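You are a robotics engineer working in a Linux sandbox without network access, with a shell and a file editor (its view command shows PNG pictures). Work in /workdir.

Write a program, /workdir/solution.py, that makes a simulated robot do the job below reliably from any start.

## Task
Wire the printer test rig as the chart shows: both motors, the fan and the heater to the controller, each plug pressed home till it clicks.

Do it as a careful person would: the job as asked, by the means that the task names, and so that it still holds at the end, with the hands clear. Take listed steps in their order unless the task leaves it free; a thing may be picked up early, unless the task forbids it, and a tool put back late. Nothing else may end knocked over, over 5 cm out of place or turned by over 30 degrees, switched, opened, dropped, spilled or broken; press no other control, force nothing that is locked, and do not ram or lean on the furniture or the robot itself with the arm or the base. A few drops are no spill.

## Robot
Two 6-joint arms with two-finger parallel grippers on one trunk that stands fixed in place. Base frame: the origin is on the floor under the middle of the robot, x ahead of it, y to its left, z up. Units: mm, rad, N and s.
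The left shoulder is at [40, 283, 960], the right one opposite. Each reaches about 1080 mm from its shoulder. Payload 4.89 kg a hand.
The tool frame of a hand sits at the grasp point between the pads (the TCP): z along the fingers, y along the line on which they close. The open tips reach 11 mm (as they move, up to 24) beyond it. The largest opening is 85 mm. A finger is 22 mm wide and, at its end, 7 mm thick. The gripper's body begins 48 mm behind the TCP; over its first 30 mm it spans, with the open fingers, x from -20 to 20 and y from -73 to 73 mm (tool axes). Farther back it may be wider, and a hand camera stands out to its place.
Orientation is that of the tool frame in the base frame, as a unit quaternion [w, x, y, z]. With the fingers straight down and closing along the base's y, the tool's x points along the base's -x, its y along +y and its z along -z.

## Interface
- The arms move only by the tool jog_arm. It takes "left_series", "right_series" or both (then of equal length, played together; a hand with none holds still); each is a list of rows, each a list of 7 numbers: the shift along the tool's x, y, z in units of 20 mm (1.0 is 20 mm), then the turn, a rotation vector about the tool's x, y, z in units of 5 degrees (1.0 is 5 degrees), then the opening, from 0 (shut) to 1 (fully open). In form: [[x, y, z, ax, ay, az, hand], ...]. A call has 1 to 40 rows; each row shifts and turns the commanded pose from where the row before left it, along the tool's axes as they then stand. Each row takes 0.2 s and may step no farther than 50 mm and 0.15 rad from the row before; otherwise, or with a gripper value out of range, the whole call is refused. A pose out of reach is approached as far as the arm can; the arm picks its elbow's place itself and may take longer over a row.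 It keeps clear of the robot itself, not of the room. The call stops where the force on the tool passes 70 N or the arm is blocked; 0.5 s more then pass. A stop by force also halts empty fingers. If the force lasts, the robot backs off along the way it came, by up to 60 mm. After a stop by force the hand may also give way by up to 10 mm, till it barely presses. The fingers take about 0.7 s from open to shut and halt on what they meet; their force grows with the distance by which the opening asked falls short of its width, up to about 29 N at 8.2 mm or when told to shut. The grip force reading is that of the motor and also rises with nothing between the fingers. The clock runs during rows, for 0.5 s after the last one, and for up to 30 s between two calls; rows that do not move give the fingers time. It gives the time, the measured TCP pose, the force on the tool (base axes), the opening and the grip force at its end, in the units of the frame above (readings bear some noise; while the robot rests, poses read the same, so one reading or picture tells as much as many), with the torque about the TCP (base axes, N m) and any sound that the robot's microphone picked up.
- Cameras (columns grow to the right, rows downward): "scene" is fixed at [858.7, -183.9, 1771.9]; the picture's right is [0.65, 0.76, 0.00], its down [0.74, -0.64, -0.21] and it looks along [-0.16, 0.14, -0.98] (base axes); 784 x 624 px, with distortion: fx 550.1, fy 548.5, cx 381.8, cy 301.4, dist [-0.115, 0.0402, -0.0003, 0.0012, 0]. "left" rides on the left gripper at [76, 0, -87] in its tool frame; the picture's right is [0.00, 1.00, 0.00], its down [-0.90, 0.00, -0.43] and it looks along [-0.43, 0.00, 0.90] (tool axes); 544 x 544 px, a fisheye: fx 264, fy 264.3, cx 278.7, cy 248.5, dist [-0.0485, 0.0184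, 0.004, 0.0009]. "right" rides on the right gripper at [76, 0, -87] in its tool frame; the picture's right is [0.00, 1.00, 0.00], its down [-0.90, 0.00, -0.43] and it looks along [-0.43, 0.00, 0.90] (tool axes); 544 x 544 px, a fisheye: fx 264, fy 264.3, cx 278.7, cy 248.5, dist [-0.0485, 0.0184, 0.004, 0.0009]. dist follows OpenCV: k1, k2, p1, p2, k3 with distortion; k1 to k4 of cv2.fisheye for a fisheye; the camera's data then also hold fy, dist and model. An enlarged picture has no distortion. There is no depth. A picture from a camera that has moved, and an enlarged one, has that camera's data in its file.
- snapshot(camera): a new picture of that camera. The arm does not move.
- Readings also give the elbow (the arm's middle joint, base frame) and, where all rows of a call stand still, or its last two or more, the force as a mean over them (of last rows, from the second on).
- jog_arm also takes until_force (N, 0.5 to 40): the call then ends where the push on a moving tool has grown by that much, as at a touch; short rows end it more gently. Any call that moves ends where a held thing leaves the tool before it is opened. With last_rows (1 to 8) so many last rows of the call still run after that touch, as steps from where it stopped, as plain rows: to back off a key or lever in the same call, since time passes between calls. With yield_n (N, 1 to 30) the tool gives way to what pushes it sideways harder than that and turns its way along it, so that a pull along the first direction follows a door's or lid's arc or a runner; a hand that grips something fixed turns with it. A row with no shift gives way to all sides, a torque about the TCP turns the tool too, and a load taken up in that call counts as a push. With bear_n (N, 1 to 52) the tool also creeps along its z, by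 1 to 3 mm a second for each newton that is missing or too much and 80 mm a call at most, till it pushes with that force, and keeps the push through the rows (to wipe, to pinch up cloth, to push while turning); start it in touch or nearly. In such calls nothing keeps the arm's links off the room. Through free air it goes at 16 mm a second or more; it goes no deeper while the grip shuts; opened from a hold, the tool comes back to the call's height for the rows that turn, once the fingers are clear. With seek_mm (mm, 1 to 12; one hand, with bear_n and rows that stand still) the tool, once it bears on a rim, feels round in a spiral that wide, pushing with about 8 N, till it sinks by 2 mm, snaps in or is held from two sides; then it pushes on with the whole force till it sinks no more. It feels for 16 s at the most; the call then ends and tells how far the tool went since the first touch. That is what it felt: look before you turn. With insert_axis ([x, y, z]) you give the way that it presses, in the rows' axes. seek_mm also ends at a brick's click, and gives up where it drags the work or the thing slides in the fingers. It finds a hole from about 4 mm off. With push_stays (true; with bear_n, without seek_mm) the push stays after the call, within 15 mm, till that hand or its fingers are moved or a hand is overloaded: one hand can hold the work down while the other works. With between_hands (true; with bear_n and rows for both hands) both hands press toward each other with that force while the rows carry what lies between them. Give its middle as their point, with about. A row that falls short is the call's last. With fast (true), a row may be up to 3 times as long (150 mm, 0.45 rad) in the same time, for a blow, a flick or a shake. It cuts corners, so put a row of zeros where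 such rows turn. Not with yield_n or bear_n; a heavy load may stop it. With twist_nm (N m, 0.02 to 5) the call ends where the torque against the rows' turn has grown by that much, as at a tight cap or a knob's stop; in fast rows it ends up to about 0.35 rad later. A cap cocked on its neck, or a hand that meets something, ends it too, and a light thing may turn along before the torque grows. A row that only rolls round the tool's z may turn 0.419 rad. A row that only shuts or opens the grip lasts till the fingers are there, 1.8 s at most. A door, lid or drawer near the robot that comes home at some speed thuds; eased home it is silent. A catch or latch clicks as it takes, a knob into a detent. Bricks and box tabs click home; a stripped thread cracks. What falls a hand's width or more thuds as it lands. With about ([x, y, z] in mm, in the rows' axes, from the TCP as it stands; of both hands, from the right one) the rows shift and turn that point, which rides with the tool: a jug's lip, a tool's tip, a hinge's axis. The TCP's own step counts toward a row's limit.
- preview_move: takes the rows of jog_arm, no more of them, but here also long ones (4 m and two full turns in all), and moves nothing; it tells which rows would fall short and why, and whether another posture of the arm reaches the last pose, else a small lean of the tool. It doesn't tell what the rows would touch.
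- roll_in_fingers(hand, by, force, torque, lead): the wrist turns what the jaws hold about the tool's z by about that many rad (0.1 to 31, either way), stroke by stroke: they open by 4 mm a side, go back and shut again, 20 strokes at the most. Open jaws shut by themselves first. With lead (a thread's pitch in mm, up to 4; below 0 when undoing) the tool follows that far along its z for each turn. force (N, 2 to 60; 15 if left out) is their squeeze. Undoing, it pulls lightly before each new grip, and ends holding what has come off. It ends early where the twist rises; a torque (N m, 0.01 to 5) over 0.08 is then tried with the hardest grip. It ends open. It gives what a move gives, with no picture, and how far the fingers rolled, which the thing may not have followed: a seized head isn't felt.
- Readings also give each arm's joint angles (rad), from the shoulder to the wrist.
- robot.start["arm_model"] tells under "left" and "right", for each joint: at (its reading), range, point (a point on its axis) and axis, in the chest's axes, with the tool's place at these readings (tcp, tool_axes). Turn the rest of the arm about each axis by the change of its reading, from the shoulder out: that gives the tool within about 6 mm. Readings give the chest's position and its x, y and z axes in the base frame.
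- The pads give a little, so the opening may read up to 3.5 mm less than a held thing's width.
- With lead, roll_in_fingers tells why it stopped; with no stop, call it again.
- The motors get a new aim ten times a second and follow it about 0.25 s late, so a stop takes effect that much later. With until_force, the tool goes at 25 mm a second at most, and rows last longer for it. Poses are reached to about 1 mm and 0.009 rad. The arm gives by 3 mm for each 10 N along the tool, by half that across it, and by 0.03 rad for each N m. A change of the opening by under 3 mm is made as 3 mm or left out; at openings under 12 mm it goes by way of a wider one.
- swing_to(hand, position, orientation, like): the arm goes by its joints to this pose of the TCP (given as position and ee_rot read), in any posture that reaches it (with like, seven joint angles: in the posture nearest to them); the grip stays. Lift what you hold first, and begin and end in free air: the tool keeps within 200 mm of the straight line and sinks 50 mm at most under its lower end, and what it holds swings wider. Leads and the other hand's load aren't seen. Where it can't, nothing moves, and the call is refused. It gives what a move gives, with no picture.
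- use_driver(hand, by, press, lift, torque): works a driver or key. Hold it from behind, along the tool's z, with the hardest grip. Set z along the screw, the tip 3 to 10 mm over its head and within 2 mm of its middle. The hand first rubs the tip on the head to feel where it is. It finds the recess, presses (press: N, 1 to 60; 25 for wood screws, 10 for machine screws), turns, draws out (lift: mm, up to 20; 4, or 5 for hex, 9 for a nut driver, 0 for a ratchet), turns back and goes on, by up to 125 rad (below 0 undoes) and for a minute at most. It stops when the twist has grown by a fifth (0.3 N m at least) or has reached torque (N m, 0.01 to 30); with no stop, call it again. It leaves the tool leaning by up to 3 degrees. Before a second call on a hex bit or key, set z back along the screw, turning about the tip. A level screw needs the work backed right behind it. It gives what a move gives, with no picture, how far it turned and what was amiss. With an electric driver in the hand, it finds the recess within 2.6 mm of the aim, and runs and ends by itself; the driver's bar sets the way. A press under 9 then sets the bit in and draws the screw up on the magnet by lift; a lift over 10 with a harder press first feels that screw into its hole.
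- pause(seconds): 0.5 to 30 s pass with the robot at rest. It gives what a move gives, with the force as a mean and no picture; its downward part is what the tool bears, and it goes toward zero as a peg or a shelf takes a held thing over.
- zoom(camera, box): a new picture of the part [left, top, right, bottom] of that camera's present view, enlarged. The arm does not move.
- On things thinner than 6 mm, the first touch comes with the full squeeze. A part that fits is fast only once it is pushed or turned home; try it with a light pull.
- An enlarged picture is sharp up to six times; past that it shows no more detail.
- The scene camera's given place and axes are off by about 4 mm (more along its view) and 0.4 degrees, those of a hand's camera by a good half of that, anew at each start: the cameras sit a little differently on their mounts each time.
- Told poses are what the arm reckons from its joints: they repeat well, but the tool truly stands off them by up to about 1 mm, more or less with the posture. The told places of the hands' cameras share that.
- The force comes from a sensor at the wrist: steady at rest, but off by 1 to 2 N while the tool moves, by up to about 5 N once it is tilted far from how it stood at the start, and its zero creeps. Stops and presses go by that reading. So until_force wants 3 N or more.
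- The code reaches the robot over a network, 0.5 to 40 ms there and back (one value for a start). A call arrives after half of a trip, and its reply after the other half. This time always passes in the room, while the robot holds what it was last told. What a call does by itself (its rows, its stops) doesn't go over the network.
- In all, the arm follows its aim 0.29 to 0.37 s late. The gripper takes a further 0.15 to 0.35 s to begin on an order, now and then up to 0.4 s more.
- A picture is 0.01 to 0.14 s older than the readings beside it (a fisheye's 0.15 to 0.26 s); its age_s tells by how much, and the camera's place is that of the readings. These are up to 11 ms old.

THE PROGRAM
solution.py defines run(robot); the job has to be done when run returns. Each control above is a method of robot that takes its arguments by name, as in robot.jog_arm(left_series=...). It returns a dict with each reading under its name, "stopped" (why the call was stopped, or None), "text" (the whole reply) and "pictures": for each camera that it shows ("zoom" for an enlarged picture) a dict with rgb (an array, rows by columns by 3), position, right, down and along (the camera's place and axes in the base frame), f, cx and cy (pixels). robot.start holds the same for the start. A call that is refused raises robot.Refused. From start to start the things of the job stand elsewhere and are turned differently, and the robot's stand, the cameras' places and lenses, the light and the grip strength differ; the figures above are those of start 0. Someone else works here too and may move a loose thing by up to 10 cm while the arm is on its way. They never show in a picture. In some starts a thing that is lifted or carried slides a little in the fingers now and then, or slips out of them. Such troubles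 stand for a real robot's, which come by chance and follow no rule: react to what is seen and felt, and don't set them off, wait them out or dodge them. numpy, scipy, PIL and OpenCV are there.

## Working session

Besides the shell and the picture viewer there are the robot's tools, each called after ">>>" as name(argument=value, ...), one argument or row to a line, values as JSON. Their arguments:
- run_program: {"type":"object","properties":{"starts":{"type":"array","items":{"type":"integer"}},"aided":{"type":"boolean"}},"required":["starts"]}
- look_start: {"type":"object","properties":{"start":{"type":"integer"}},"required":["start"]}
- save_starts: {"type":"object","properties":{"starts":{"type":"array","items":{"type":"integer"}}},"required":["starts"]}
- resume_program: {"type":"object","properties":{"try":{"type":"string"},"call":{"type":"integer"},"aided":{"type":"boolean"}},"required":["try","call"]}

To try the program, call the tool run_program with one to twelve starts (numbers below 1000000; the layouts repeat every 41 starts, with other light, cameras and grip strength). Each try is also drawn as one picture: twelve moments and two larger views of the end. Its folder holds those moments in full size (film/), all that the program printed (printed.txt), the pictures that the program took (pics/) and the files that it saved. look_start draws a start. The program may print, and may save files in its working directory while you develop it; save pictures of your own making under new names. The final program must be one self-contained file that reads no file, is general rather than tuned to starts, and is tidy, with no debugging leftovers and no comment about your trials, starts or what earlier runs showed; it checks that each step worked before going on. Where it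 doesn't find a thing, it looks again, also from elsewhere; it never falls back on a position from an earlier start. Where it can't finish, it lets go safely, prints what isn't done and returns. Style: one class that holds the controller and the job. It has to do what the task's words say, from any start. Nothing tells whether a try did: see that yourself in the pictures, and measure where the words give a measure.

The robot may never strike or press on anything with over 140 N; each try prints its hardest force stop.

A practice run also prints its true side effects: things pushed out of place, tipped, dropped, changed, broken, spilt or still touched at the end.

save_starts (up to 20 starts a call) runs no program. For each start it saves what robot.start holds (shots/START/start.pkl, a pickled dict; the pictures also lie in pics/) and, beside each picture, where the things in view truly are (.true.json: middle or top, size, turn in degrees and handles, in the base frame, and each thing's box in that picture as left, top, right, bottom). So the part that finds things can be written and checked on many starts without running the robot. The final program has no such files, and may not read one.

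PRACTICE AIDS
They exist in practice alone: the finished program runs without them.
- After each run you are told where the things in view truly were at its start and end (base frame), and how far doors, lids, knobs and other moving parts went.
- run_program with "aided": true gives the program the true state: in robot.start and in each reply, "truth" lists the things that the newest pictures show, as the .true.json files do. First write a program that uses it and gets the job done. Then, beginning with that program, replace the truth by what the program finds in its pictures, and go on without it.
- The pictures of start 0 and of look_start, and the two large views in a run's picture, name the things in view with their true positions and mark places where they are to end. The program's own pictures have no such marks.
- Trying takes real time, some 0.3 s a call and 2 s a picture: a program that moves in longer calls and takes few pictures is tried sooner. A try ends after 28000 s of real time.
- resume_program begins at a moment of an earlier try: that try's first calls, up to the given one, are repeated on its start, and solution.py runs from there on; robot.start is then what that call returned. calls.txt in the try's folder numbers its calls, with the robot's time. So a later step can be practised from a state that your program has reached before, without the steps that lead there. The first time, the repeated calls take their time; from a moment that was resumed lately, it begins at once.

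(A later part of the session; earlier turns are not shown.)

View /workdir/runs/048_start20/film.png

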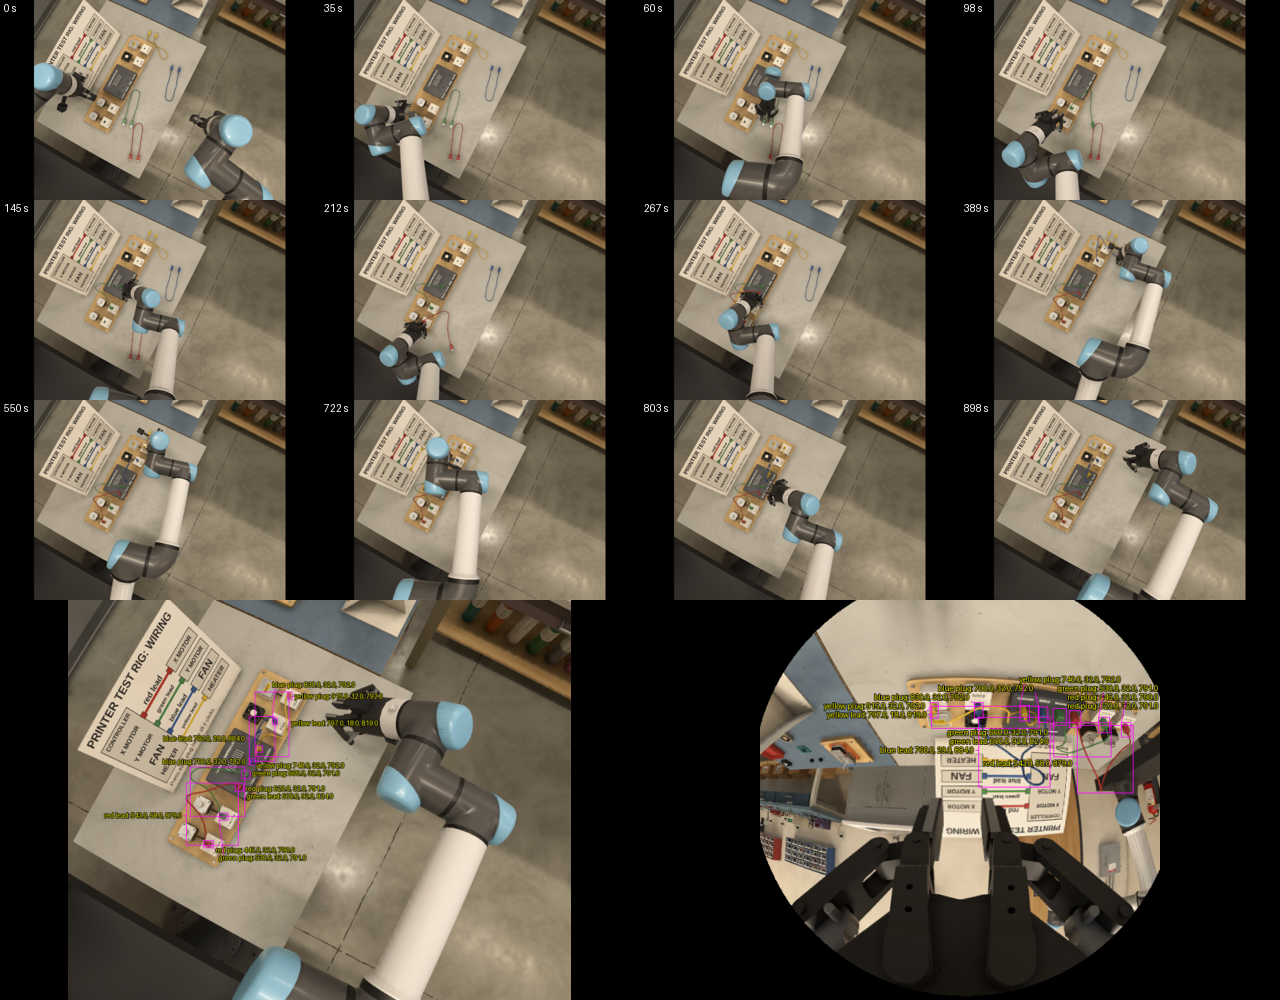

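```bash
cd /workdir && sed -n 1,520p solution.py
```

```text
"""Wires the printer test rig with the right arm, guided by its hand camera.

Each plug is gripped on the bench from behind at a slant, stood upright over its socket
and pressed in till it clicks. Units are mm, rad and N; a pose is a 4x4 matrix.

Rig frame: origin on the controller's top in the middle of the socket row, x along the row
toward the heater, y toward the chart, z up.
Plug frame: origin in the middle of the body's front face, z toward the tip, x along the
long side of a flat nose.
"""
import itertools

import cv2
import numpy as np
from scipy.ndimage import map_coordinates
from scipy.optimize import least_squares, minimize
from scipy.sparse.csgraph import dijkstra, minimum_spanning_tree
from scipy.spatial.distance import cdist
from scipy.spatial.transform import Rotation

UP = np.array([0.0, 0.0, 1.0])

# The arm and its hand; the stiffness along the tool is in N per mm.
UPPER_ARM, FOREARM, SIDE_STEP, WRIST_LINK, HAND_LENGTH = 425.0, 392.0, 134.0, 100.0, 242.0
FULL_OPENING, PAD_REACH, PAD_HALF_WIDTH = 85.0, 24.0, 11.0
CORD_OPENING, RELEASE_OPENING = 19.0, 26.0
STIFFNESS = 2.1

# The rig, in its own frame. The chart's rows run in the order of DEVICES.
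BENCH_HEIGHT, BENCH_HALF_WIDTH, RIG_HEIGHT = 740.0, 425.0, 40.0
DEVICES = {
    "X motor": {"kind": "flat", "controller": -60.0, "device": -235.0},
    "Y motor": {"kind": "flat", "controller": -20.0, "device": -150.0},
    "fan": {"kind": "round", "controller": 20.0, "device": 150.0},
    "heater": {"kind": "round", "controller": 60.0, "device": 235.0},
}
SOCKETS = [(device, end) for device in ("Y motor", "X motor", "fan", "heater")
           for end in ("device", "controller")]
RIG_BOXES = [
    ((-287, -42, -40), (287, 122, -29)),
    ((-84, -31, -40), (84, 96, 0)),
    ((-36, 30, 0), (36, 64, 12)),
    *(((x - 25, -31, -40), (x + 25, 21, 0)) for x in (-235, -150, 150, 235)),
    *(((x - 24, 48, -40), (x + 24, 100, 32)) for x in (-235, -150)),
    *(((x - 27, 46, -40), (x + 27, 102, 2)) for x in (150, 235)),
]
HOT_LABEL = [(x, y, z) for x in (212, 258) for y in (58, 90) for z in (-22, 2)]
CHART_FOOT, CHART_SLOPE, CHART_TOP = 140.0, 0.48, 240.0

# The plugs: half sizes of the body, the axis's height when lying, and lengths along the axis.
PLUGS = {
    "flat": {"half": (7.5, 8.0), "lying": 7.7, "body": 24.0, "nose": 13.0},
    "round": {"half": (6.06, 7.0), "lying": 6.1, "body": 24.0, "nose": 10.0},
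}
CORD_LENGTH, CORD_RADIUS = 350.0, 1.8
# Heights over home under which a plug stands in its socket by itself, has latched and sits snug,
# and how far it may seem to rise afterwards.
INSIDE, LATCHED, SNUG, PLAY = 8.2, 2.2, 1.5, 1.0
# Where to offer a plug, one after the other, as distance and direction from the socket's middle.
NUDGES = [(0, 0), (0, 0), (1.8, 0), (1.8, 180), (2, 90), (2, 270),
          (3.2, 45), (3.2, 225), (3.2, 135), (3.2, 315)]
# Full chroma, then ranges of hue in degrees with their least saturation, the bench being white.
COLOURS = {
    "red": (0.26, (-22, 18, 0.36)),
    "green": (0.16, (85, 165, 0.2)),
    "blue": (0.2, (205, 245, 0.27)),
    "yellow": (0.36, (41.5, 66, 0.45), (49, 70, 0.35)),
}


# Poses

def unit(vector):
    return np.asarray(vector, float) / np.linalg.norm(vector)


def pose_of(position=(0, 0, 0), turn=(0, 0, 0)):
    """A pose from a position and a rotation vector or matrix."""
    pose = np.eye(4)
    pose[:3, :3] = turn if np.ndim(turn) == 2 else Rotation.from_rotvec(turn).as_matrix()
    pose[:3, 3] = position
    return pose


def pose_along(position, z_axis, x_hint):
    """A pose with the given z axis whose x axis lies nearest to the hint."""
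    z = unit(z_axis)
    y = unit(np.cross(z, x_hint))
    return pose_of(position, np.stack([np.cross(y, z), y, z], axis=1))


def shifted(pose, shift):
    return pose_of(shift) @ pose


def apply(pose, points):
    return np.asarray(points, float) @ pose[:3, :3].T + pose[:3, 3]


def difference(start, end):
    """Shift and rotation vector from one pose to another, in the first one's axes."""
    step = np.linalg.inv(start) @ end
    return np.r_[step[:3, 3], Rotation.from_matrix(step[:3, :3]).as_rotvec()]


def heading(angle):
    return np.array([np.cos(angle), np.sin(angle), 0.0])


def turn_between(first, second):
    """The angle about the upright from one level direction to another."""
    return np.arctan2(np.cross(first, second)[2], first @ second)


def distance_between(first, second):
    return np.linalg.norm(first[:3, 3] - second[:3, 3])


def level(vector):
    return np.multiply(vector, (1, 1, 0))


# Pictures

def project(view, points):
    """Pixels of base frame points. A view is a picture's dict with the camera's pose added."""
    x, y, z = np.moveaxis(apply(np.linalg.inv(view["pose"]), points), -1, 0)
    if view.get("model") == "fisheye":
        radius = np.maximum(np.hypot(x, y), 1e-9)
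        angle = np.arctan2(radius, z)
        scale = angle * np.polyval([*view["dist"][::-1], 1], angle ** 2) / radius
        u, v = x * scale, y * scale
    else:
        u, v = x / np.maximum(z, 1.0), y / np.maximum(z, 1.0)
        if view.get("model") == "radial":
            k1, k2, p1, p2, k3 = view["dist"]
            r2 = np.minimum(u * u + v * v, 2.0)
            gain = np.polyval([k3, k2, k1, 1], r2)
            u, v = (u * gain + 2 * p1 * u * v + p2 * (r2 + 2 * u * u),
                    v * gain + 2 * p2 * u * v + p1 * (r2 + 2 * v * v))
    return np.stack([view["cx"] + view["f"] * u, view["cy"] + view.get("fy", view["f"]) * v], -1)


def plane_grid(half_x, half_y, step):
    """Points of the plane z = 0 round the origin; rows run along y, columns along x."""
    x, y = (np.arange(-round(half / step), round(half / step) + 1) * step
            for half in (half_x, half_y))
    return np.stack([*np.meshgrid(x, y), np.zeros((len(y), len(x)))], -1)


def rectify(view, points, image=None):
    """What the view shows at a grid of base frame points."""
    pixels = project(view, points).astype(np.float32)
    source = view["rgb"] if image is None else image
    return cv2.remap(source, pixels[..., 0], pixels[..., 1], cv2.INTER_LINEAR)


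def colour_mask(view, colour):
    """How strongly each pixel shows the colour of that lead, from 0 to 1."""
    full, *ranges = COLOURS[colour]
    rgb = cv2.GaussianBlur(view["rgb"].astype(np.float32), (0, 0), 0.8) / view["white"]
    hue, saturation, value = cv2.split(cv2.cvtColor(rgb.astype(np.float32), cv2.COLOR_RGB2HSV))
    mask = np.any([((hue - low) % 360 < high - low) & (saturation > least)
                   for low, high, least in ranges], 0)
    chroma = saturation * value
    return (mask & (chroma > 0.05)) * np.minimum(chroma / full, 1)


# The shapes of the plugs, and fitting them to pictures

def ring(radius, z, count=16):
    angles = np.arange(count) * 2 * np.pi / count
    return np.stack([radius * np.sin(angles), radius * np.cos(angles), np.full(count, z)], 1)


def plug_parts(kind):
    """Corners of a plug's convex parts: body, strain relief, a stub of cord and the nose."""
    (high, wide), back = PLUGS[kind]["half"], -PLUGS[kind]["body"]
    if kind == "flat":
        edge = 1.5
        body = np.array([(sx * (high - cx), sy * (wide - cy), z + sz * cz)
                         for sx in (-1, 1) for sy in (-1, 1) for z, sz in ((0, -1), (back, 1))
                         for cx, cy, cz in edge * (1 - np.eye(3))])
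        nose = np.array(list(itertools.product((-6, 6), (-4, 4), (0, 12))))
    else:
        body = np.vstack([ring(wide, 0, 6), ring(wide, back + 1.5, 6), ring(wide - 1.5, back, 6)])
        nose = np.vstack([ring(2.85, 0), ring(2.85, 8)])
    relief = np.vstack([ring(3.9, back), ring(2.7, back - 9.6)])
    return body, relief, np.vstack([ring(2.0, back - 9), ring(3.0, back - 16)]), nose


def plug_outline(view, pose, parts):
    """Points of the plug frame on the outline that the view should show, with their normals."""
    pixels = [project(view, apply(pose, part)).astype(np.float32) for part in parts]
    orders = [cv2.convexHull(corners, returnPoints=False)[:, 0] for corners in pixels]
    points, normals = [], []
    for index in (0, 1):
        others = [pixels[k][orders[k]] for k in range(len(parts)) if k != index]
        for a, b in zip(orders[index], np.roll(orders[index], -1)):
            start, end = parts[index][a], parts[index][b]
            along = pixels[index][b] - pixels[index][a]
            count = max(1, int(np.linalg.norm(end - start) / 1.2))
            for share in (np.arange(count) + 0.5) / count:
                at = tuple(map(float, pixels[index][a] + share * along))
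                if all(cv2.pointPolygonTest(hull, at, True) < -3 for hull in others):
                    points.append(start + share * (end - start))
                    normals.append(unit([along[1], -along[0]]))
    return np.array(points).reshape(-1, 3), np.array(normals).reshape(-1, 2)


def edges_near(view, mask, pixels, normals, reach):
    """Distance along each normal to the nearest place where the mask ends; NaN for none."""
    steps = np.arange(-np.ceil(reach) - 4, np.ceil(reach) + 4.1, 0.5)
    lines = pixels[:, None] + steps[:, None] * normals[:, None]
    where = [lines[..., 1], lines[..., 0]]
    inside = map_coordinates(mask, where, order=1) > 0.5
    ends = inside[:, :-1] & ~inside[:, 1:] & (abs(steps[:-1]) <= reach)
    ends &= ((lines > 2) & (lines < np.array(mask.shape[::-1]) - 3)).all(-1)[:, 1:]
    nearest = np.where(ends, abs(steps[:-1]), np.inf).argmin(1)
    colours = np.stack([map_coordinates(view["smooth"][..., c], where, order=1) for c in range(3)])
    change = np.linalg.norm(np.diff(colours, axis=2), axis=0) ** 4 + 1e-9
    change *= abs(np.arange(len(steps) - 1) - nearest[:, None]) <= 5
    found = change @ (steps[:-1] + 0.25) / change.sum(1)
    return np.where(ends.any(1), found, np.nan)


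def fit_outline(views, masks, parts, guess, spread):
    """Draws a shape's outline onto the masks' edges; gives its pose and the share matched."""
    pose, matched = guess, 0.0
    for reach in (5, 4, 3, 2, 1.5, 1, 0.8, 0.8):
        rows, gaps, total = [], [], 0
        for view, mask in zip(views, masks):
            points, normals = plug_outline(view, pose, parts)
            scale = view["f"] / distance_between(pose, view["pose"])
            pixels = project(view, apply(pose, points))
            gap = edges_near(view, mask, pixels, normals, reach * scale) / scale
            nudged = [project(view, apply(pose @ pose_of(d[:3], d[3:]), points))
                      for d in np.eye(6) * 1e-3]
            slopes = ((np.array(nudged) - pixels) * normals).sum(-1).T / (1e-3 * scale)
            rows.append(slopes[np.isfinite(gap)])
            gaps.append(gap[np.isfinite(gap)])
            total += len(points)
        rows, gaps = np.vstack(rows), np.concatenate(gaps)
        if len(gaps) < 12:
            return guess, 0.0
        step, prior = np.zeros(6), np.diag(1 / np.asarray(spread, float) ** 2)
        for _ in range(4):
            weights = 1 / ((0.3 * reach) ** 2 + (gaps - rows @ step) ** 2) / 3
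            step = np.linalg.solve((rows.T * weights) @ rows + prior,
                                   (rows.T * weights) @ gaps - prior @ difference(guess, pose))
        pose = pose @ pose_of(step[:3], step[3:])
        matched = np.sum(abs(gaps - rows @ step) < 0.45) / total
    return pose, matched


def fit_plug(views, colour, kind, guesses, spread):
    """Fits a plug's outline to the views; gives the best pose and the share of outline matched.

    spread tells how far each of the six parts of the pose may lie from a guess. The plug is
    also tried rolled onto its next face or edge, which the pose given does not tell.
    """
    masks = [np.sign(colour_mask(view, colour)) for view in views]
    rolled = pose_of(turn=np.radians(90 if kind == "flat" else 30) * UP)
    shapes = plug_parts(kind), [apply(rolled, part) for part in plug_parts(kind)]
    return max((fit_outline(views, masks, parts, guess, spread)
                for guess in guesses for parts in shapes), key=lambda fit: fit[1])


def flat_edges(crosswise):
    """Lines along the edges that a flat plug shows from above."""
    high, wide, nose_high, nose_wide, tip_high, tip_wide = (
        (8, 7.5, 4, 6, 2, 5.5) if crosswise else (7.5, 8, 6, 4, 5.5, 1.8))
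    low, inner = high - 1.5, wide - 1.5
    lines = [[(x, -y, z), (x, y, z)]
             for x, y, z in ((tip_high, tip_wide, 13), (low, inner, 0), (high, inner, -1.5),
                             (high, inner, -22.5), (low, inner, -24))]
    right = [[(high, inner, -2), (high, inner, -22)],
             [(-low, 4.5, -24), (-low, inner, -24)],
             [(low, inner, 0), (low, wide, -1.5), (low, wide, -3.5)],
             [(nose_high, nose_wide, 1.5), (nose_high, nose_wide, 11), (tip_high, tip_wide, 13)]]
    return lines + [np.multiply(line, (1, side, 1)) for side in (-1, 1) for line in right]


def round_edges(roll):
    """Lines along the edges that a round plug with its six-sided body shows from above."""
    corners = [(np.cos(a), np.sin(a)) for a in roll + np.radians(np.arange(-150, 151, 60))
               if np.cos(a) > -0.2]
    lines = [[(radius * x, radius * y, z) for x, y in corners]
             for radius, z in ((6.3, -0.25), (6.9, -22.95), (6.15, -24))]
    lines += [[(6.9 * x, 6.9 * y, z) for z in (-1, -22 if x > 0.3 else -3)] for x, y in corners]
    tip = [(0, 2.85 * np.sin(a), 7.2 + 2.8 * np.cos(a)) for a in np.linspace(-1.57, 1.57, 7)]
    return lines + [[(0, -2.85, 3.5), *tip, (0, 2.85, 3.5)]]


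def top_edges(kind, roll):
    """Short pieces (start, end) of the edges that a plug, rolled by an angle, shows from above."""
    lines = [[(radius * np.cos(a), radius * np.sin(a), z) for a in np.linspace(-1, 1, 5)]
             for radius, z in ((3.9, -24.4), (2.8, -33.55), (2.2, -34.15))]
    lines += [[(0, side * 3.85, -25), (0, side * 2.8, -33.6)] for side in (-1, 1)]
    pieces = []
    for line in lines + (flat_edges(roll > 0) if kind == "flat" else round_edges(roll)):
        for start, end in zip(line, line[1:]):
            spacing = 2.5 if abs(end[2] - start[2]) > 5 else 1.0
            count = 2 + int(np.linalg.norm(np.subtract(end, start)) / spacing)
            points = np.linspace(start, end, count)
            pieces += zip(points, points[1:])
    return np.array(pieces)


def fit_held(view, kind, guess):
    """Fits a plug between the fingers by its edges; gives its pose, its roll and their strength.

    The values sought are shifts along the line of sight, sideways and along the plug, in mm,
    then pitch and yaw in degrees.
    """
    light = np.log(view["rgb"].astype(np.float32) + 12)
    centre = guess @ pose_of((0, 0, -12))
    sight = unit(apply(np.linalg.inv(centre), view["pose"][:3, 3]))
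    axes = np.array([sight, (0, 1, 0), np.cross(sight, (0, 1, 0))])

    def slopes(blur):
        dy, dx = np.gradient(cv2.GaussianBlur(light, (0, 0), blur) * blur, axis=(0, 1))
        return np.stack([(dx * dx).sum(2), -2 * (dx * dy).sum(2), (dy * dy).sum(2)], -1)

    def poses(values):
        moves = np.tile(np.eye(4), (len(values), 1, 1))
        moves[:, :3, :3] = Rotation.from_euler("yx", values[:, 3:], degrees=True).as_matrix()
        moves[:, :3, 3] = values[:, :3] @ axes
        return centre @ moves @ pose_of((0, 0, 12))

    def strength(values, pieces, field):
        moved = poses(values)
        turned = np.einsum("nij,kej->nkei", moved[:, :3, :3], pieces)
        ends = project(view, turned + moved[:, None, None, :3, 3])
        middle, (u, v) = ends.mean(2).astype(np.float32), (ends[:, :, 1] - ends[:, :, 0]).T
        terms = cv2.remap(field, middle[..., 0], middle[..., 1], cv2.INTER_LINEAR).T
        across = np.sqrt(abs((terms * (v * v, u * v, u * u)).sum(0)) / (u * u + v * v))
        return (across / (across + 0.1)).mean(0) - 0.0008 * values[:, 0] ** 2

    fields, fits = (slopes(2.0), slopes(1.0)), []
    grid = np.array(list(itertools.product(
        (-4, -2, 0, 2, 4), (-0.5, 0, 0.5), np.arange(-12, 12.1, 0.5), range(-20, 21, 4), (0,))))
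    for roll in np.radians((0, 90) if kind == "flat" else (0, 15, 30, 45)):
        pieces = top_edges(kind, roll)
        for values in grid[np.argsort(-strength(grid, pieces, fields[0]))[:3]]:
            for field, size in zip(fields, (1, 0.4)):
                simplex = values + size * np.vstack([np.zeros(5), np.diag([2, 0.3, 0.4, 3, 1.5])])
                fit = minimize(lambda v: -strength(v[None], pieces, field)[0], values,
                               method="Nelder-Mead",
                               options={"initial_simplex": simplex, "xatol": 0.1})
                values = fit.x
            fits.append((poses(values[None])[0], roll, -fit.fun))
    return max(fits, key=lambda fit: fit[2])


# Finding the leads

def narrow_things(view, points, mask):
    """What a mask shows at a grid of base frame points, less all that is too wide for a lead."""
    flat, step = rectify(view, points, mask), np.linalg.norm(points[0, 1] - points[0, 0])
    disc = cv2.getStructuringElement(cv2.MORPH_ELLIPSE, (int(32 / step),) * 2)
    return flat * (cv2.dilate(cv2.erode(flat, disc), disc, iterations=2) <= 0.2)


def find_plugs(view, colour, frame, half_x, half_y, step, hidden=()):
    """Plugs of a colour that lie in the frame's plane, best first, as (score, pose) pairs.

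    hidden lists sets of points whose hulls are left out of the picture.
    """
    mask = colour_mask(view, colour)
    for points in hidden:
        pixels = np.clip(project(view, points), -2000, 2000).astype(np.int32)
        cv2.fillConvexPoly(mask, cv2.convexHull(pixels), 0)
    grid = plane_grid(half_x, half_y, step)
    flat = narrow_things(view, apply(frame, grid), mask)
    patch = plane_grid(30, 15, 1.5).reshape(-1, 3)
    along, across = patch[:, 0], abs(patch[:, 1])
    parts = ((abs(along) < 10) & (across < 5),
             (along < -14) & (across < 2),
             (along > 17) & (along < 28) & (across < 5),
             (along > -26) & (along < 16) & (across > 11))
    weights = sum(weight * part / part.sum() for weight, part in zip((0.7, 0.3, -0.3, -0.8), parts))
    angles, found = np.radians(np.arange(0, 360, 5)), []
    turned = np.array([apply(pose_of(turn=angle * UP), patch) for angle in angles])
    for _ in range(8):
        bulk = cv2.GaussianBlur(flat, (0, 0), 5.5 / step)
        if bulk.max() < 0.5:
            break
        middle = grid[np.unravel_index(bulk.argmax(), bulk.shape)]
        cells = (turned + middle - grid[0, 0]) / step
        scores = map_coordinates(flat, [cells[..., 1], cells[..., 0]], order=1) @ weights
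        best = (scores > scores.max() - 0.01) & (np.cos(angles - angles[scores.argmax()]) > 0.5)
        direction = unit(sum(heading(angle) for angle in angles[best]))
        plug = pose_along(middle + 12.5 * direction, direction, UP)
        local = apply(np.linalg.inv(plug), grid)
        flat[(abs(local[..., 1]) < 10) & (abs(local[..., 2] + 16) < 20)] = 0
        if scores.max() > 0.5:
            found.append((float(scores.max()), frame @ plug))
    return sorted(found, key=lambda hit: -hit[0])


def leads_at(view, points, colours=COLOURS):
    """Which of a grid of base frame points show a lead of one of the colours."""
    return np.any([narrow_things(view, points, colour_mask(view, colour)) > 0.5
                   for colour in colours], 0)


def carve(views, points, colours):
    """Those of a grid of base frame points at which all views show a lead of the colours."""
    return points[np.all([leads_at(view, points, colours) for view in views], 0)]


def cord_holds(cord, others, plug_middle):
    """Places to pinch a cord, best first, as (point, direction to the plug, trail).

    The trail is the length of cord from the point to the plug's middle. Pieces of the cord
    between which it is hidden are joined by their shortest links.
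    """
    cord = cord[::1 + len(cord) // 1500]
    distances, leads, holds = cdist(cord, cord), np.vstack([cord, others]), []
    links = np.maximum(distances * (distances < 8), minimum_spanning_tree(distances).toarray())
    first = np.linalg.norm(cord - plug_middle, axis=1)
    along = first.min() + dijkstra(links, directed=False, indices=first.argmin())
    for index in np.flatnonzero((along > 40) & (along < 230))[::3]:
        near = distances[index] < 9
        point = cord[near].mean(0)
        toward = (along[near].mean() - along[near]) @ (cord[near] - point)
        if near.sum() < 8 or abs(toward[2]) >= np.hypot(*toward[:2]):
            continue
        axis = unit(level(toward))
        lengthwise, across, up = ((leads - point) @ np.stack([axis, np.cross(UP, axis), UP], 1)).T
        foreign = np.arange(len(leads)) >= len(cord)
        between_fingers = (abs(lengthwise) < 14) & (abs(across) < 19) & (up > -9)
        crowd = np.sum(between_fingers & (foreign | (abs(across) > 5)))
        holds.append((along[index] / 50 + crowd / 7, index, (point, axis, along[index])))
    return [hold for _, _, hold in sorted(holds)]


def finger_room(view, plug):
    """How far from a lying plug's axis the nearest cord, and the nearest other plug, lie."""
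    grid = plane_grid(45, 60, 1.0)[..., [2, 0, 1]] - (0, 0, 20)
    leads = leads_at(view, apply(plug, grid - (2, 0, 0)))
    bodies = cv2.morphologyEx(leads.astype(np.uint8), cv2.MORPH_OPEN, np.ones((8, 8))) > 0
    across, along = abs(grid[..., 1]), grid[..., 2]
    return [across[found & (across > 11) & (along > back) & (along < front)].min(initial=45)
            for found, back, front in ((leads, -32, -6), (bodies, -55, 3))]


def middle_of(plug):
    return apply(plug, [0, 0, -12])


def over_rig(place):
    low, high = RIG_BOXES[0]
    return low[0] < place[0] < high[0] and low[1] < place[1] < high[1]


def crossing(starts, ends):
    """The point nearest to several lines."""
    across = [np.eye(3) - np.outer(*[unit(b - a)] * 2) for a, b in zip(starts, ends)]
    return np.linalg.solve(sum(across), sum(m @ a for m, a in zip(across, starts)))


# Finding the rig and reading the chart

def find_rig(view, centre, half_x, half_y):
    """The rig by its four white blocks and dark controller, as (score, pose)."""
    step = 2.5
    grid = plane_grid(half_x + 330, half_y + 150, step) + centre
    blue = rectify(view, grid)[..., 2].astype(np.float32)
    seen, light = (blue > 0).astype(np.float32), np.log(blue + 20)
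    patch, best = plane_grid(300, 140, step), (-np.inf, None)
    for angle in np.radians(np.arange(-12, 12.1, 1.5)):
        x, y = abs(patch @ heading(angle)), patch @ heading(angle + np.pi / 2)
        row = abs(y + 5) < 22
        blocks, box, gaps, shown = (
            cv2.filter2D(image, -1, (part / part.sum()).astype(np.float32))
            for image, part in ((light, row & (abs(abs(x - 192.5) - 42.5) < 22)),
                                (light, (x < 76) & (abs(y - 30) < 58)),
                                (light, row & ((abs(x - 192) < 12) | (abs(x - 103) < 14))),
                                (seen, row & (x < 260))))
        score = (np.minimum(blocks - box, blocks - gaps) + 0.3 * (blocks - box)) * (shown > 0.99)
        score *= (abs(grid - centre)[..., :2] <= (half_x, half_y)).all(-1)
        if score.max() > best[0]:
            at = np.unravel_index(score.argmax(), score.shape)
            best = (float(score.max()), pose_of(grid[at], angle * UP))
    return best


def socket_rim(kind):
    """Points on both edges of a socket's metal rim, each with its normal."""
    rim = []
    for grow in (0.0, 0.7):
        if kind == "flat":
            a, b = 6.3 + grow, 4.4 + grow
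            for share, side in itertools.product(np.linspace(-0.9, 0.9, 12), (-1, 1)):
                rim += [(share * a, side * b, 0, 1), (side * a, share * b, 1, 0)]
        else:
            rim += [(*(3.2 + grow) * n[:2], *n[:2]) for n in ring(1, 0, 48)]
    return rim


def find_sockets(view, sockets, reach):
    """How far some sockets, given as (pose, kind), lie off together; None if no rim shows."""
    step, border = 0.15, 60
    grid = plane_grid(reach + border * step, reach + border * step, step)
    size = len(grid) - 2 * border
    total = np.zeros((size, size), np.float32)
    for pose, kind in sockets:
        grey = rectify(view, apply(pose, grid)).astype(np.float32).mean(2)
        slope_y, slope_x = np.gradient(cv2.GaussianBlur(np.log(grey + 15), (0, 0), 1.2))
        score = np.zeros_like(total)
        for x, y, normal_x, normal_y in socket_rim(kind):
            top, left = border + round(y / step), border + round(x / step)
            part = np.s_[top:top + size, left:left + size]
            score += np.sqrt(abs(slope_x[part] * normal_x + slope_y[part] * normal_y))
        score = cv2.GaussianBlur(score, (0, 0), 1) * (grey[border:-border, border:-border] > 0)
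        total += score if len(sockets) == 1 else cv2.dilate(score, np.ones((15, 15)))
    row, column = np.unravel_index(total.argmax(), total.shape)
    if total.max() <= 1.6 * np.percentile(total, 25):
```

>>> run_program(
  starts=[32,33,34,35,36,37,38,39,40],
  aided=false,
)

```text
start 32: the program ran to its end; ended at 623 s after 382 calls; force stops 0; side effects: none; picture: runs/049_start32/film.png
truly, at the start (base frame, mm): red lead middle [392.0, -194.0, 743.0]; red plug middle [281.0, -170.0, 747.0], turned -14.0 degrees; red plug middle [299.0, -129.0, 747.0], turned -11.0 degrees; green lead middle [357.0, 9.0, 743.0]; green plug middle [255.0, 45.0, 747.0], turned -25.0 degrees; green plug middle [271.0, 86.0, 747.0], turned 33.0 degrees; blue lead middle [733.0, -144.0, 742.0]; blue plug middle [843.0, -127.0, 746.0], turned 158.0 degrees; blue plug middle [828.0, -86.0, 746.0], turned -155.0 degrees; yellow lead middle [890.0, 14.0, 742.0]; yellow plug middle [984.0, 34.0, 746.0], turned 128.0 degrees; yellow plug middle [983.0, 78.0, 746.0], turned -100.0 degrees; wiring chart middle [720.0, 355.0, 873.0], turned 1.0 degrees
truly, at the end (base frame, mm): red lead middle [512.0, 102.0, 815.0]; red plug middle [570.0, 82.0, 790.0], turned 1.0 degrees; red plug middle [395.0, 82.0, 790.0], turned 0.0 degrees; green lead middle [582.0, 91.0, 813.0]; green plug middle [610.0, 82.0, 790.0], turned 0.0 degrees; green plug middle [480.0, 82.0, 791.0], turned 0.0 degrees; blue lead middle [733.0, 62.0, 800.0]; blue plug middle [650.0, 82.0, 792.0], turned -151.0 degrees; blue plug middle [780.0, 82.0, 792.0], turned -91.0 degrees; yellow lead middle [761.0, 68.0, 799.0]; yellow plug middle [690.0, 81.0, 792.0], turned -135.0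 degrees; yellow plug middle [865.0, 82.0, 792.0], turned -89.0 degrees

start 33: the program ran to its end; ended at 605 s after 376 calls; force stops 0; side effects: none; picture: runs/049_start33/film.png
truly, at the start (base frame, mm): red lead middle [458.0, -124.0, 743.0]; red plug middle [366.0, -190.0, 747.0], turned 24.0 degrees; red plug middle [348.0, -150.0, 747.0], turned 33.0 degrees; green lead middle [515.0, -40.0, 743.0]; green plug middle [402.0, -53.0, 747.0], turned -12.0 degrees; green plug middle [406.0, -9.0, 747.0], turned 6.0 degrees; blue lead middle [738.0, -209.0, 742.0]; blue plug middle [849.0, -197.0, 746.0], turned -65.0 degrees; blue plug middle [836.0, -155.0, 746.0], turned -81.0 degrees; yellow lead middle [867.0, -74.0, 742.0]; yellow plug middle [976.0, -56.0, 746.0], turned -143.0 degrees; yellow plug middle [961.0, -15.0, 746.0], turned -165.0 degrees; wiring chart middle [658.0, 330.0, 873.0], turned -3.0 degrees
truly, at the end (base frame, mm): red lead middle [505.0, 110.0, 821.0]; red plug middle [570.0, 82.0, 790.0], turned 0.0 degrees; red plug middle [395.0, 82.0, 790.0], turned 0.0 degrees; green lead middle [561.0, 126.0, 868.0]; green plug middle [610.0, 82.0, 790.0], turned 0.0 degrees; green plug middle [480.0, 82.0, 791.0], turned 0.0 degrees; blue lead middle [744.0, 56.0, 798.0]; blue plug middle [650.0, 82.0, 792.0], turned -149.0 degrees; blue plug middle [780.0, 82.0, 792.0], turned -94.0 degrees; yellow lead middle [777.0, 73.0, 816.0]; yellow plug middle [690.0, 81.0, 792.0], turned -90.0 degrees; yellow plug middle [864.0, 81.0, 793.0], turned -95.0 degrees

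start 34: the program ran to its end; ended at 591 s after 376 calls; force stops 0; side effects: none; picture: runs/049_start34/film.png
truly, at the start (base frame, mm): red lead middle [501.0, -81.0, 743.0]; red plug middle [418.0, -157.0, 747.0], turned 31.0 degrees; red plug middle [395.0, -120.0, 747.0], turned 40.0 degrees; green lead middle [405.0, -17.0, 743.0]; green plug middle [306.0, -70.0, 747.0], turned 10.0 degrees; green plug middle [293.0, -28.0, 747.0], turned 28.0 degrees; blue lead middle [787.0, -160.0, 742.0]; blue plug middle [895.0, -133.0, 746.0], turned 163.0 degrees; blue plug middle [877.0, -93.0, 746.0], turned -150.0 degrees; yellow lead middle [865.0, -26.0, 742.0]; yellow plug middle [976.0, -13.0, 746.0], turned -146.0 degrees; yellow plug middle [962.0, 29.0, 746.0], turned -167.0 degrees; wiring chart middle [566.0, 339.0, 873.0], turned 5.0 degrees
truly, at the end (base frame, mm): red lead middle [505.0, 110.0, 822.0]; red plug middle [570.0, 82.0, 791.0], turned 0.0 degrees; red plug middle [395.0, 82.0, 790.0], turned 0.0 degrees; green lead middle [556.0, 134.0, 817.0]; green plug middle [610.0, 82.0, 790.0], turned 180.0 degrees; green plug middle [480.0, 82.0, 790.0], turned 0.0 degrees; blue lead middle [731.0, 57.0, 799.0]; blue plug middle [650.0, 82.0, 792.0], turned -149.0 degrees; blue plug middle [780.0, 82.0, 792.0], turned -93.0 degrees; yellow lead middle [765.0, 70.0, 806.0]; yellow plug middle [690.0, 81.0, 792.0], turned -149.0 degrees; yellow plug middle [866.0, 82.0, 792.0], turned -85.0 degrees

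start 35: the program ran to its end; ended at 557 s after 371 calls; force stops 0; side effects: none; picture: runs/049_start35/film.png
truly, at the start (base frame, mm): red lead middle [416.0, -235.0, 740.0]; red plug middle [314.0, -186.0, 747.0], turned 5.0 degrees; red plug middle [340.0, -150.0, 747.0], turned 26.0 degrees; green lead middle [350.0, -52.0, 743.0]; green plug middle [245.0, -9.0, 747.0], turned -41.0 degrees; green plug middle [270.0, 28.0, 747.0], turned -23.0 degrees; blue lead middle [730.0, -92.0, 742.0]; blue plug middle [837.0, -121.0, 746.0], turned 134.0 degrees; blue plug middle [840.0, -78.0, 746.0], turned -179.0 degrees; yellow lead middle [816.0, 4.0, 742.0]; yellow plug middle [908.0, -50.0, 746.0], turned 151.0 degrees; yellow plug middle [929.0, -11.0, 746.0], turned 157.0 degrees; wiring chart middle [586.0, 344.0, 873.0], turned 6.0 degrees
truly, at the end (base frame, mm): red lead middle [490.0, 73.0, 885.0]; red plug middle [570.0, 82.0, 790.0], turned 1.0 degrees; red plug middle [395.0, 82.0, 790.0], turned 0.0 degrees; green lead middle [572.0, 135.0, 837.0]; green plug middle [610.0, 82.0, 790.0], turned 0.0 degrees; green plug middle [480.0, 82.0, 791.0], turned 0.0 degrees; blue lead middle [710.0, 143.0, 822.0]; blue plug middle [650.0, 81.0, 792.0], turned -150.0 degrees; blue plug middle [780.0, 82.0, 792.0], turned -88.0 degrees; yellow lead middle [771.0, 138.0, 839.0]; yellow plug middle [690.0, 81.0, 792.0], turned -150.0 degrees; yellow plug middle [865.0, 81.0, 792.0], turned -91.0 degrees

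start 36: the program ran to its end; ended at 818 s after 495 calls; force stops 0; side effects: none; picture: runs/049_start36/film.png
truly, at the start (base frame, mm): red lead middle [577.0, 16.0, 743.0]; red plug middle [472.0, -25.0, 747.0], turned 10.0 degrees; red plug middle [464.0, 18.0, 747.0], turned 19.0 degrees; green lead middle [487.0, 65.0, 743.0]; green plug middle [372.0, 59.0, 747.0], turned -31.0 degrees; green plug middle [384.0, 102.0, 747.0], turned -8.0 degrees; blue lead middle [797.0, -60.0, 742.0]; blue plug middle [907.0, -40.0, 746.0], turned 160.0 degrees; blue plug middle [890.0, 1.0, 746.0], turned -153.0 degrees; yellow lead middle [937.0, 109.0, 743.0]; yellow plug middle [1015.0, 141.0, 746.0], turned -2.0 degrees; yellow plug middle [1015.0, 185.0, 746.0], turned -98.0 degrees; wiring chart middle [733.0, 449.0, 873.0], turned -1.0 degrees
truly, at the end (base frame, mm): red lead middle [557.0, 209.0, 827.0]; red plug middle [620.0, 182.0, 790.0], turned 0.0 degrees; red plug middle [445.0, 182.0, 790.0], turned 0.0 degrees; green lead middle [598.0, 239.0, 811.0]; green plug middle [660.0, 182.0, 790.0], turned 180.0 degrees; green plug middle [530.0, 182.0, 790.0], turned 0.0 degrees; blue lead middle [791.0, 154.0, 797.0]; blue plug middle [701.0, 182.0, 793.0], turned -151.0 degrees; blue plug middle [830.0, 182.0, 792.0], turned -97.0 degrees; yellow lead middle [804.0, 176.0, 807.0]; yellow plug middle [740.0, 181.0, 793.0], turned 120.0 degrees; yellow plug middle [915.0, 181.0, 792.0], turned -129.0 degrees
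Y motor controller: the plug sits badly in the fingers
fan controller: the plug lay awkwardly and was moved
heater device: the plug lay awkwardly and was moved
heater controller: the plug lay awkwardly and was moved

start 37: the program ran to its end; ended at 684 s after 432 calls; force stops 0; side effects: none; picture: runs/049_start37/film.png
truly, at the start (base frame, mm): red lead middle [414.0, -44.0, 744.0]; red plug middle [337.0, -127.0, 748.0], turned 36.0 degrees; red plug middle [312.0, -92.0, 747.0], turned -144.0 degrees; green lead middle [430.0, -77.0, 743.0]; green plug middle [327.0, -28.0, 748.0], turned -37.0 degrees; green plug middle [355.0, 6.0, 748.0], turned -36.0 degrees; blue lead middle [720.0, -137.0, 742.0]; blue plug middle [831.0, -144.0, 746.0], turned 146.0 degrees; blue plug middle [825.0, -100.0, 746.0], turned -167.0 degrees; yellow lead middle [923.0, 29.0, 742.0]; yellow plug middle [1014.0, 48.0, 746.0], turned 109.0 degrees; yellow plug middle [1017.0, 92.0, 746.0], turned -117.0 degrees; wiring chart middle [531.0, 340.0, 873.0], turned 3.0 degrees
truly, at the end (base frame, mm): red lead middle [508.0, 106.0, 814.0]; red plug middle [570.0, 82.0, 790.0], turned 0.0 degrees; red plug middle [395.0, 82.0, 790.0], turned 0.0 degrees; green lead middle [574.0, 129.0, 810.0]; green plug middle [610.0, 82.0, 790.0], turned 1.0 degrees; green plug middle [480.0, 82.0, 791.0], turned 0.0 degrees; blue lead middle [711.0, 145.0, 830.0]; blue plug middle [650.0, 82.0, 792.0], turned -150.0 degrees; blue plug middle [780.0, 82.0, 792.0], turned -90.0 degrees; yellow lead middle [765.0, 92.0, 819.0]; yellow plug middle [865.0, 82.0, 792.0], turned -88.0 degrees; yellow plug middle [690.0, 82.0, 792.0], turned -90.0 degrees
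heater controller: the plug lay awkwardly and was moved
heater controller: the plug lay awkwardly and was moved

start 38: the program ran to its end; ended at 670 s after 410 calls; force stops 0; side effects: none; picture: runs/049_start38/film.png
truly, at the start (base frame, mm): red lead middle [486.0, -149.0, 743.0]; red plug middle [377.0, -118.0, 747.0], turned 9.0 degrees; red plug middle [397.0, -79.0, 747.0], turned 4.0 degrees; green lead middle [602.0, -24.0, 743.0]; green plug middle [490.0, -12.0, 747.0], turned -24.0 degrees; green plug middle [503.0, 30.0, 747.0], turned -7.0 degrees; blue lead middle [815.0, -179.0, 741.0]; blue plug middle [920.0, -141.0, 746.0], turned -47.0 degrees; blue plug middle [897.0, -103.0, 746.0], turned -63.0 degrees; yellow lead middle [883.0, 10.0, 742.0]; yellow plug middle [993.0, 26.0, 746.0], turned -144.0 degrees; yellow plug middle [978.0, 68.0, 746.0], turned -166.0 degrees; wiring chart middle [782.0, 388.0, 873.0], turned -5.0 degrees
truly, at the end (base frame, mm): red lead middle [554.0, 159.0, 828.0]; red plug middle [620.0, 132.0, 790.0], turned 1.0 degrees; red plug middle [445.0, 132.0, 790.0], turned 0.0 degrees; green lead middle [611.0, 175.0, 870.0]; green plug middle [660.0, 132.0, 791.0], turned 0.0 degrees; green plug middle [530.0, 132.0, 790.0], turned 1.0 degrees; blue lead middle [779.0, 122.0, 816.0]; blue plug middle [700.0, 131.0, 792.0], turned -125.0 degrees; blue plug middle [830.0, 132.0, 792.0], turned -91.0 degrees; yellow lead middle [854.0, 95.0, 819.0]; yellow plug middle [740.0, 131.0, 792.0], turned -147.0 degrees; yellow plug middle [915.0, 132.0, 792.0], turned -106.0 degrees
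heater controller: the plug lay awkwardly and was moved

start 39: the program ran to its end; ended at 566 s after 372 calls; force stops 0; side effects: none; picture: runs/049_start39/film.png
truly, at the start (base frame, mm): red lead middle [514.0, -86.0, 743.0]; red plug middle [424.0, -154.0, 747.0], turned 26.0 degrees; red plug middle [405.0, -115.0, 747.0], turned 35.0 degrees; green lead middle [411.0, 62.0, 762.0]; green plug middle [319.0, 3.0, 747.0], turned -174.0 degrees; green plug middle [302.0, 44.0, 747.0], turned -5.0 degrees; blue lead middle [800.0, -131.0, 742.0]; blue plug middle [899.0, -182.0, 746.0], turned 122.0 degrees; blue plug middle [911.0, -140.0, 746.0], turned 169.0 degrees; yellow lead middle [913.0, -1.0, 742.0]; yellow plug middle [1024.0, -2.0, 746.0], turned -153.0 degrees; yellow plug middle [1016.0, 41.0, 746.0], turned -175.0 degrees; wiring chart middle [684.0, 331.0, 873.0], turned -3.0 degrees
truly, at the end (base frame, mm): red lead middle [543.0, 113.0, 875.0]; red plug middle [620.0, 82.0, 790.0], turned 1.0 degrees; red plug middle [445.0, 82.0, 790.0], turned 0.0 degrees; green lead middle [573.0, 82.0, 801.0]; green plug middle [660.0, 82.0, 790.0], turned 180.0 degrees; green plug middle [530.0, 82.0, 791.0], turned 1.0 degrees; blue lead middle [760.0, 145.0, 827.0]; blue plug middle [700.0, 82.0, 792.0], turned -149.0 degrees; blue plug middle [830.0, 82.0, 792.0], turned -91.0 degrees; yellow lead middle [810.0, 82.0, 803.0]; yellow plug middle [740.0, 82.0, 792.0], turned -146.0 degrees; yellow plug middle [915.0, 81.0, 792.0], turned -95.0 degrees

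start 40: the program ran to its end; ended at 827 s after 526 calls; force stops 0; side effects: none; picture: runs/049_start40/film.png
truly, at the start (base frame, mm): red lead middle [573.0, -46.0, 743.0]; red plug middle [490.0, -124.0, 747.0], turned -132.0 degrees; red plug middle [467.0, -87.0, 747.0], turned -28.0 degrees; green lead middle [444.0, -112.0, 747.0]; green plug middle [337.0, -79.0, 747.0], turned 136.0 degrees; green plug middle [359.0, -41.0, 747.0], turned -10.0 degrees; blue lead middle [746.0, -93.0, 742.0]; blue plug middle [856.0, -116.0, 746.0], turned 137.0 degrees; blue plug middle [856.0, -72.0, 746.0], turned -143.0 degrees; yellow lead middle [923.0, -31.0, 742.0]; yellow plug middle [1036.0, -25.0, 746.0], turned -151.0 degrees; yellow plug middle [1021.0, 16.0, 746.0], turned -169.0 degrees; wiring chart middle [755.0, 336.0, 873.0], turned 1.0 degrees
truly, at the end (base frame, mm): red lead middle [566.0, 73.0, 805.0]; red plug middle [620.0, 82.0, 790.0], turned 0.0 degrees; red plug middle [445.0, 82.0, 791.0], turned 0.0 degrees; green lead middle [629.0, 82.0, 809.0]; green plug middle [660.0, 82.0, 791.0], turned 0.0 degrees; green plug middle [530.0, 82.0, 791.0], turned 0.0 degrees; blue lead middle [762.0, 130.0, 809.0]; blue plug middle [830.0, 82.0, 792.0], turned -90.0 degrees; blue plug middle [700.0, 81.0, 792.0], turned -29.0 degrees; yellow lead middle [837.0, 72.0, 822.0]; yellow plug middle [740.0, 82.0, 792.0], turned -151.0 degrees; yellow plug middle [915.0, 82.0, 792.0], turned -95.0 degrees
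fan controller: the plug lay awkwardly and was moved
heater controller: the plug lay awkwardly and was moved
Y motor controller: the plug is not home
```

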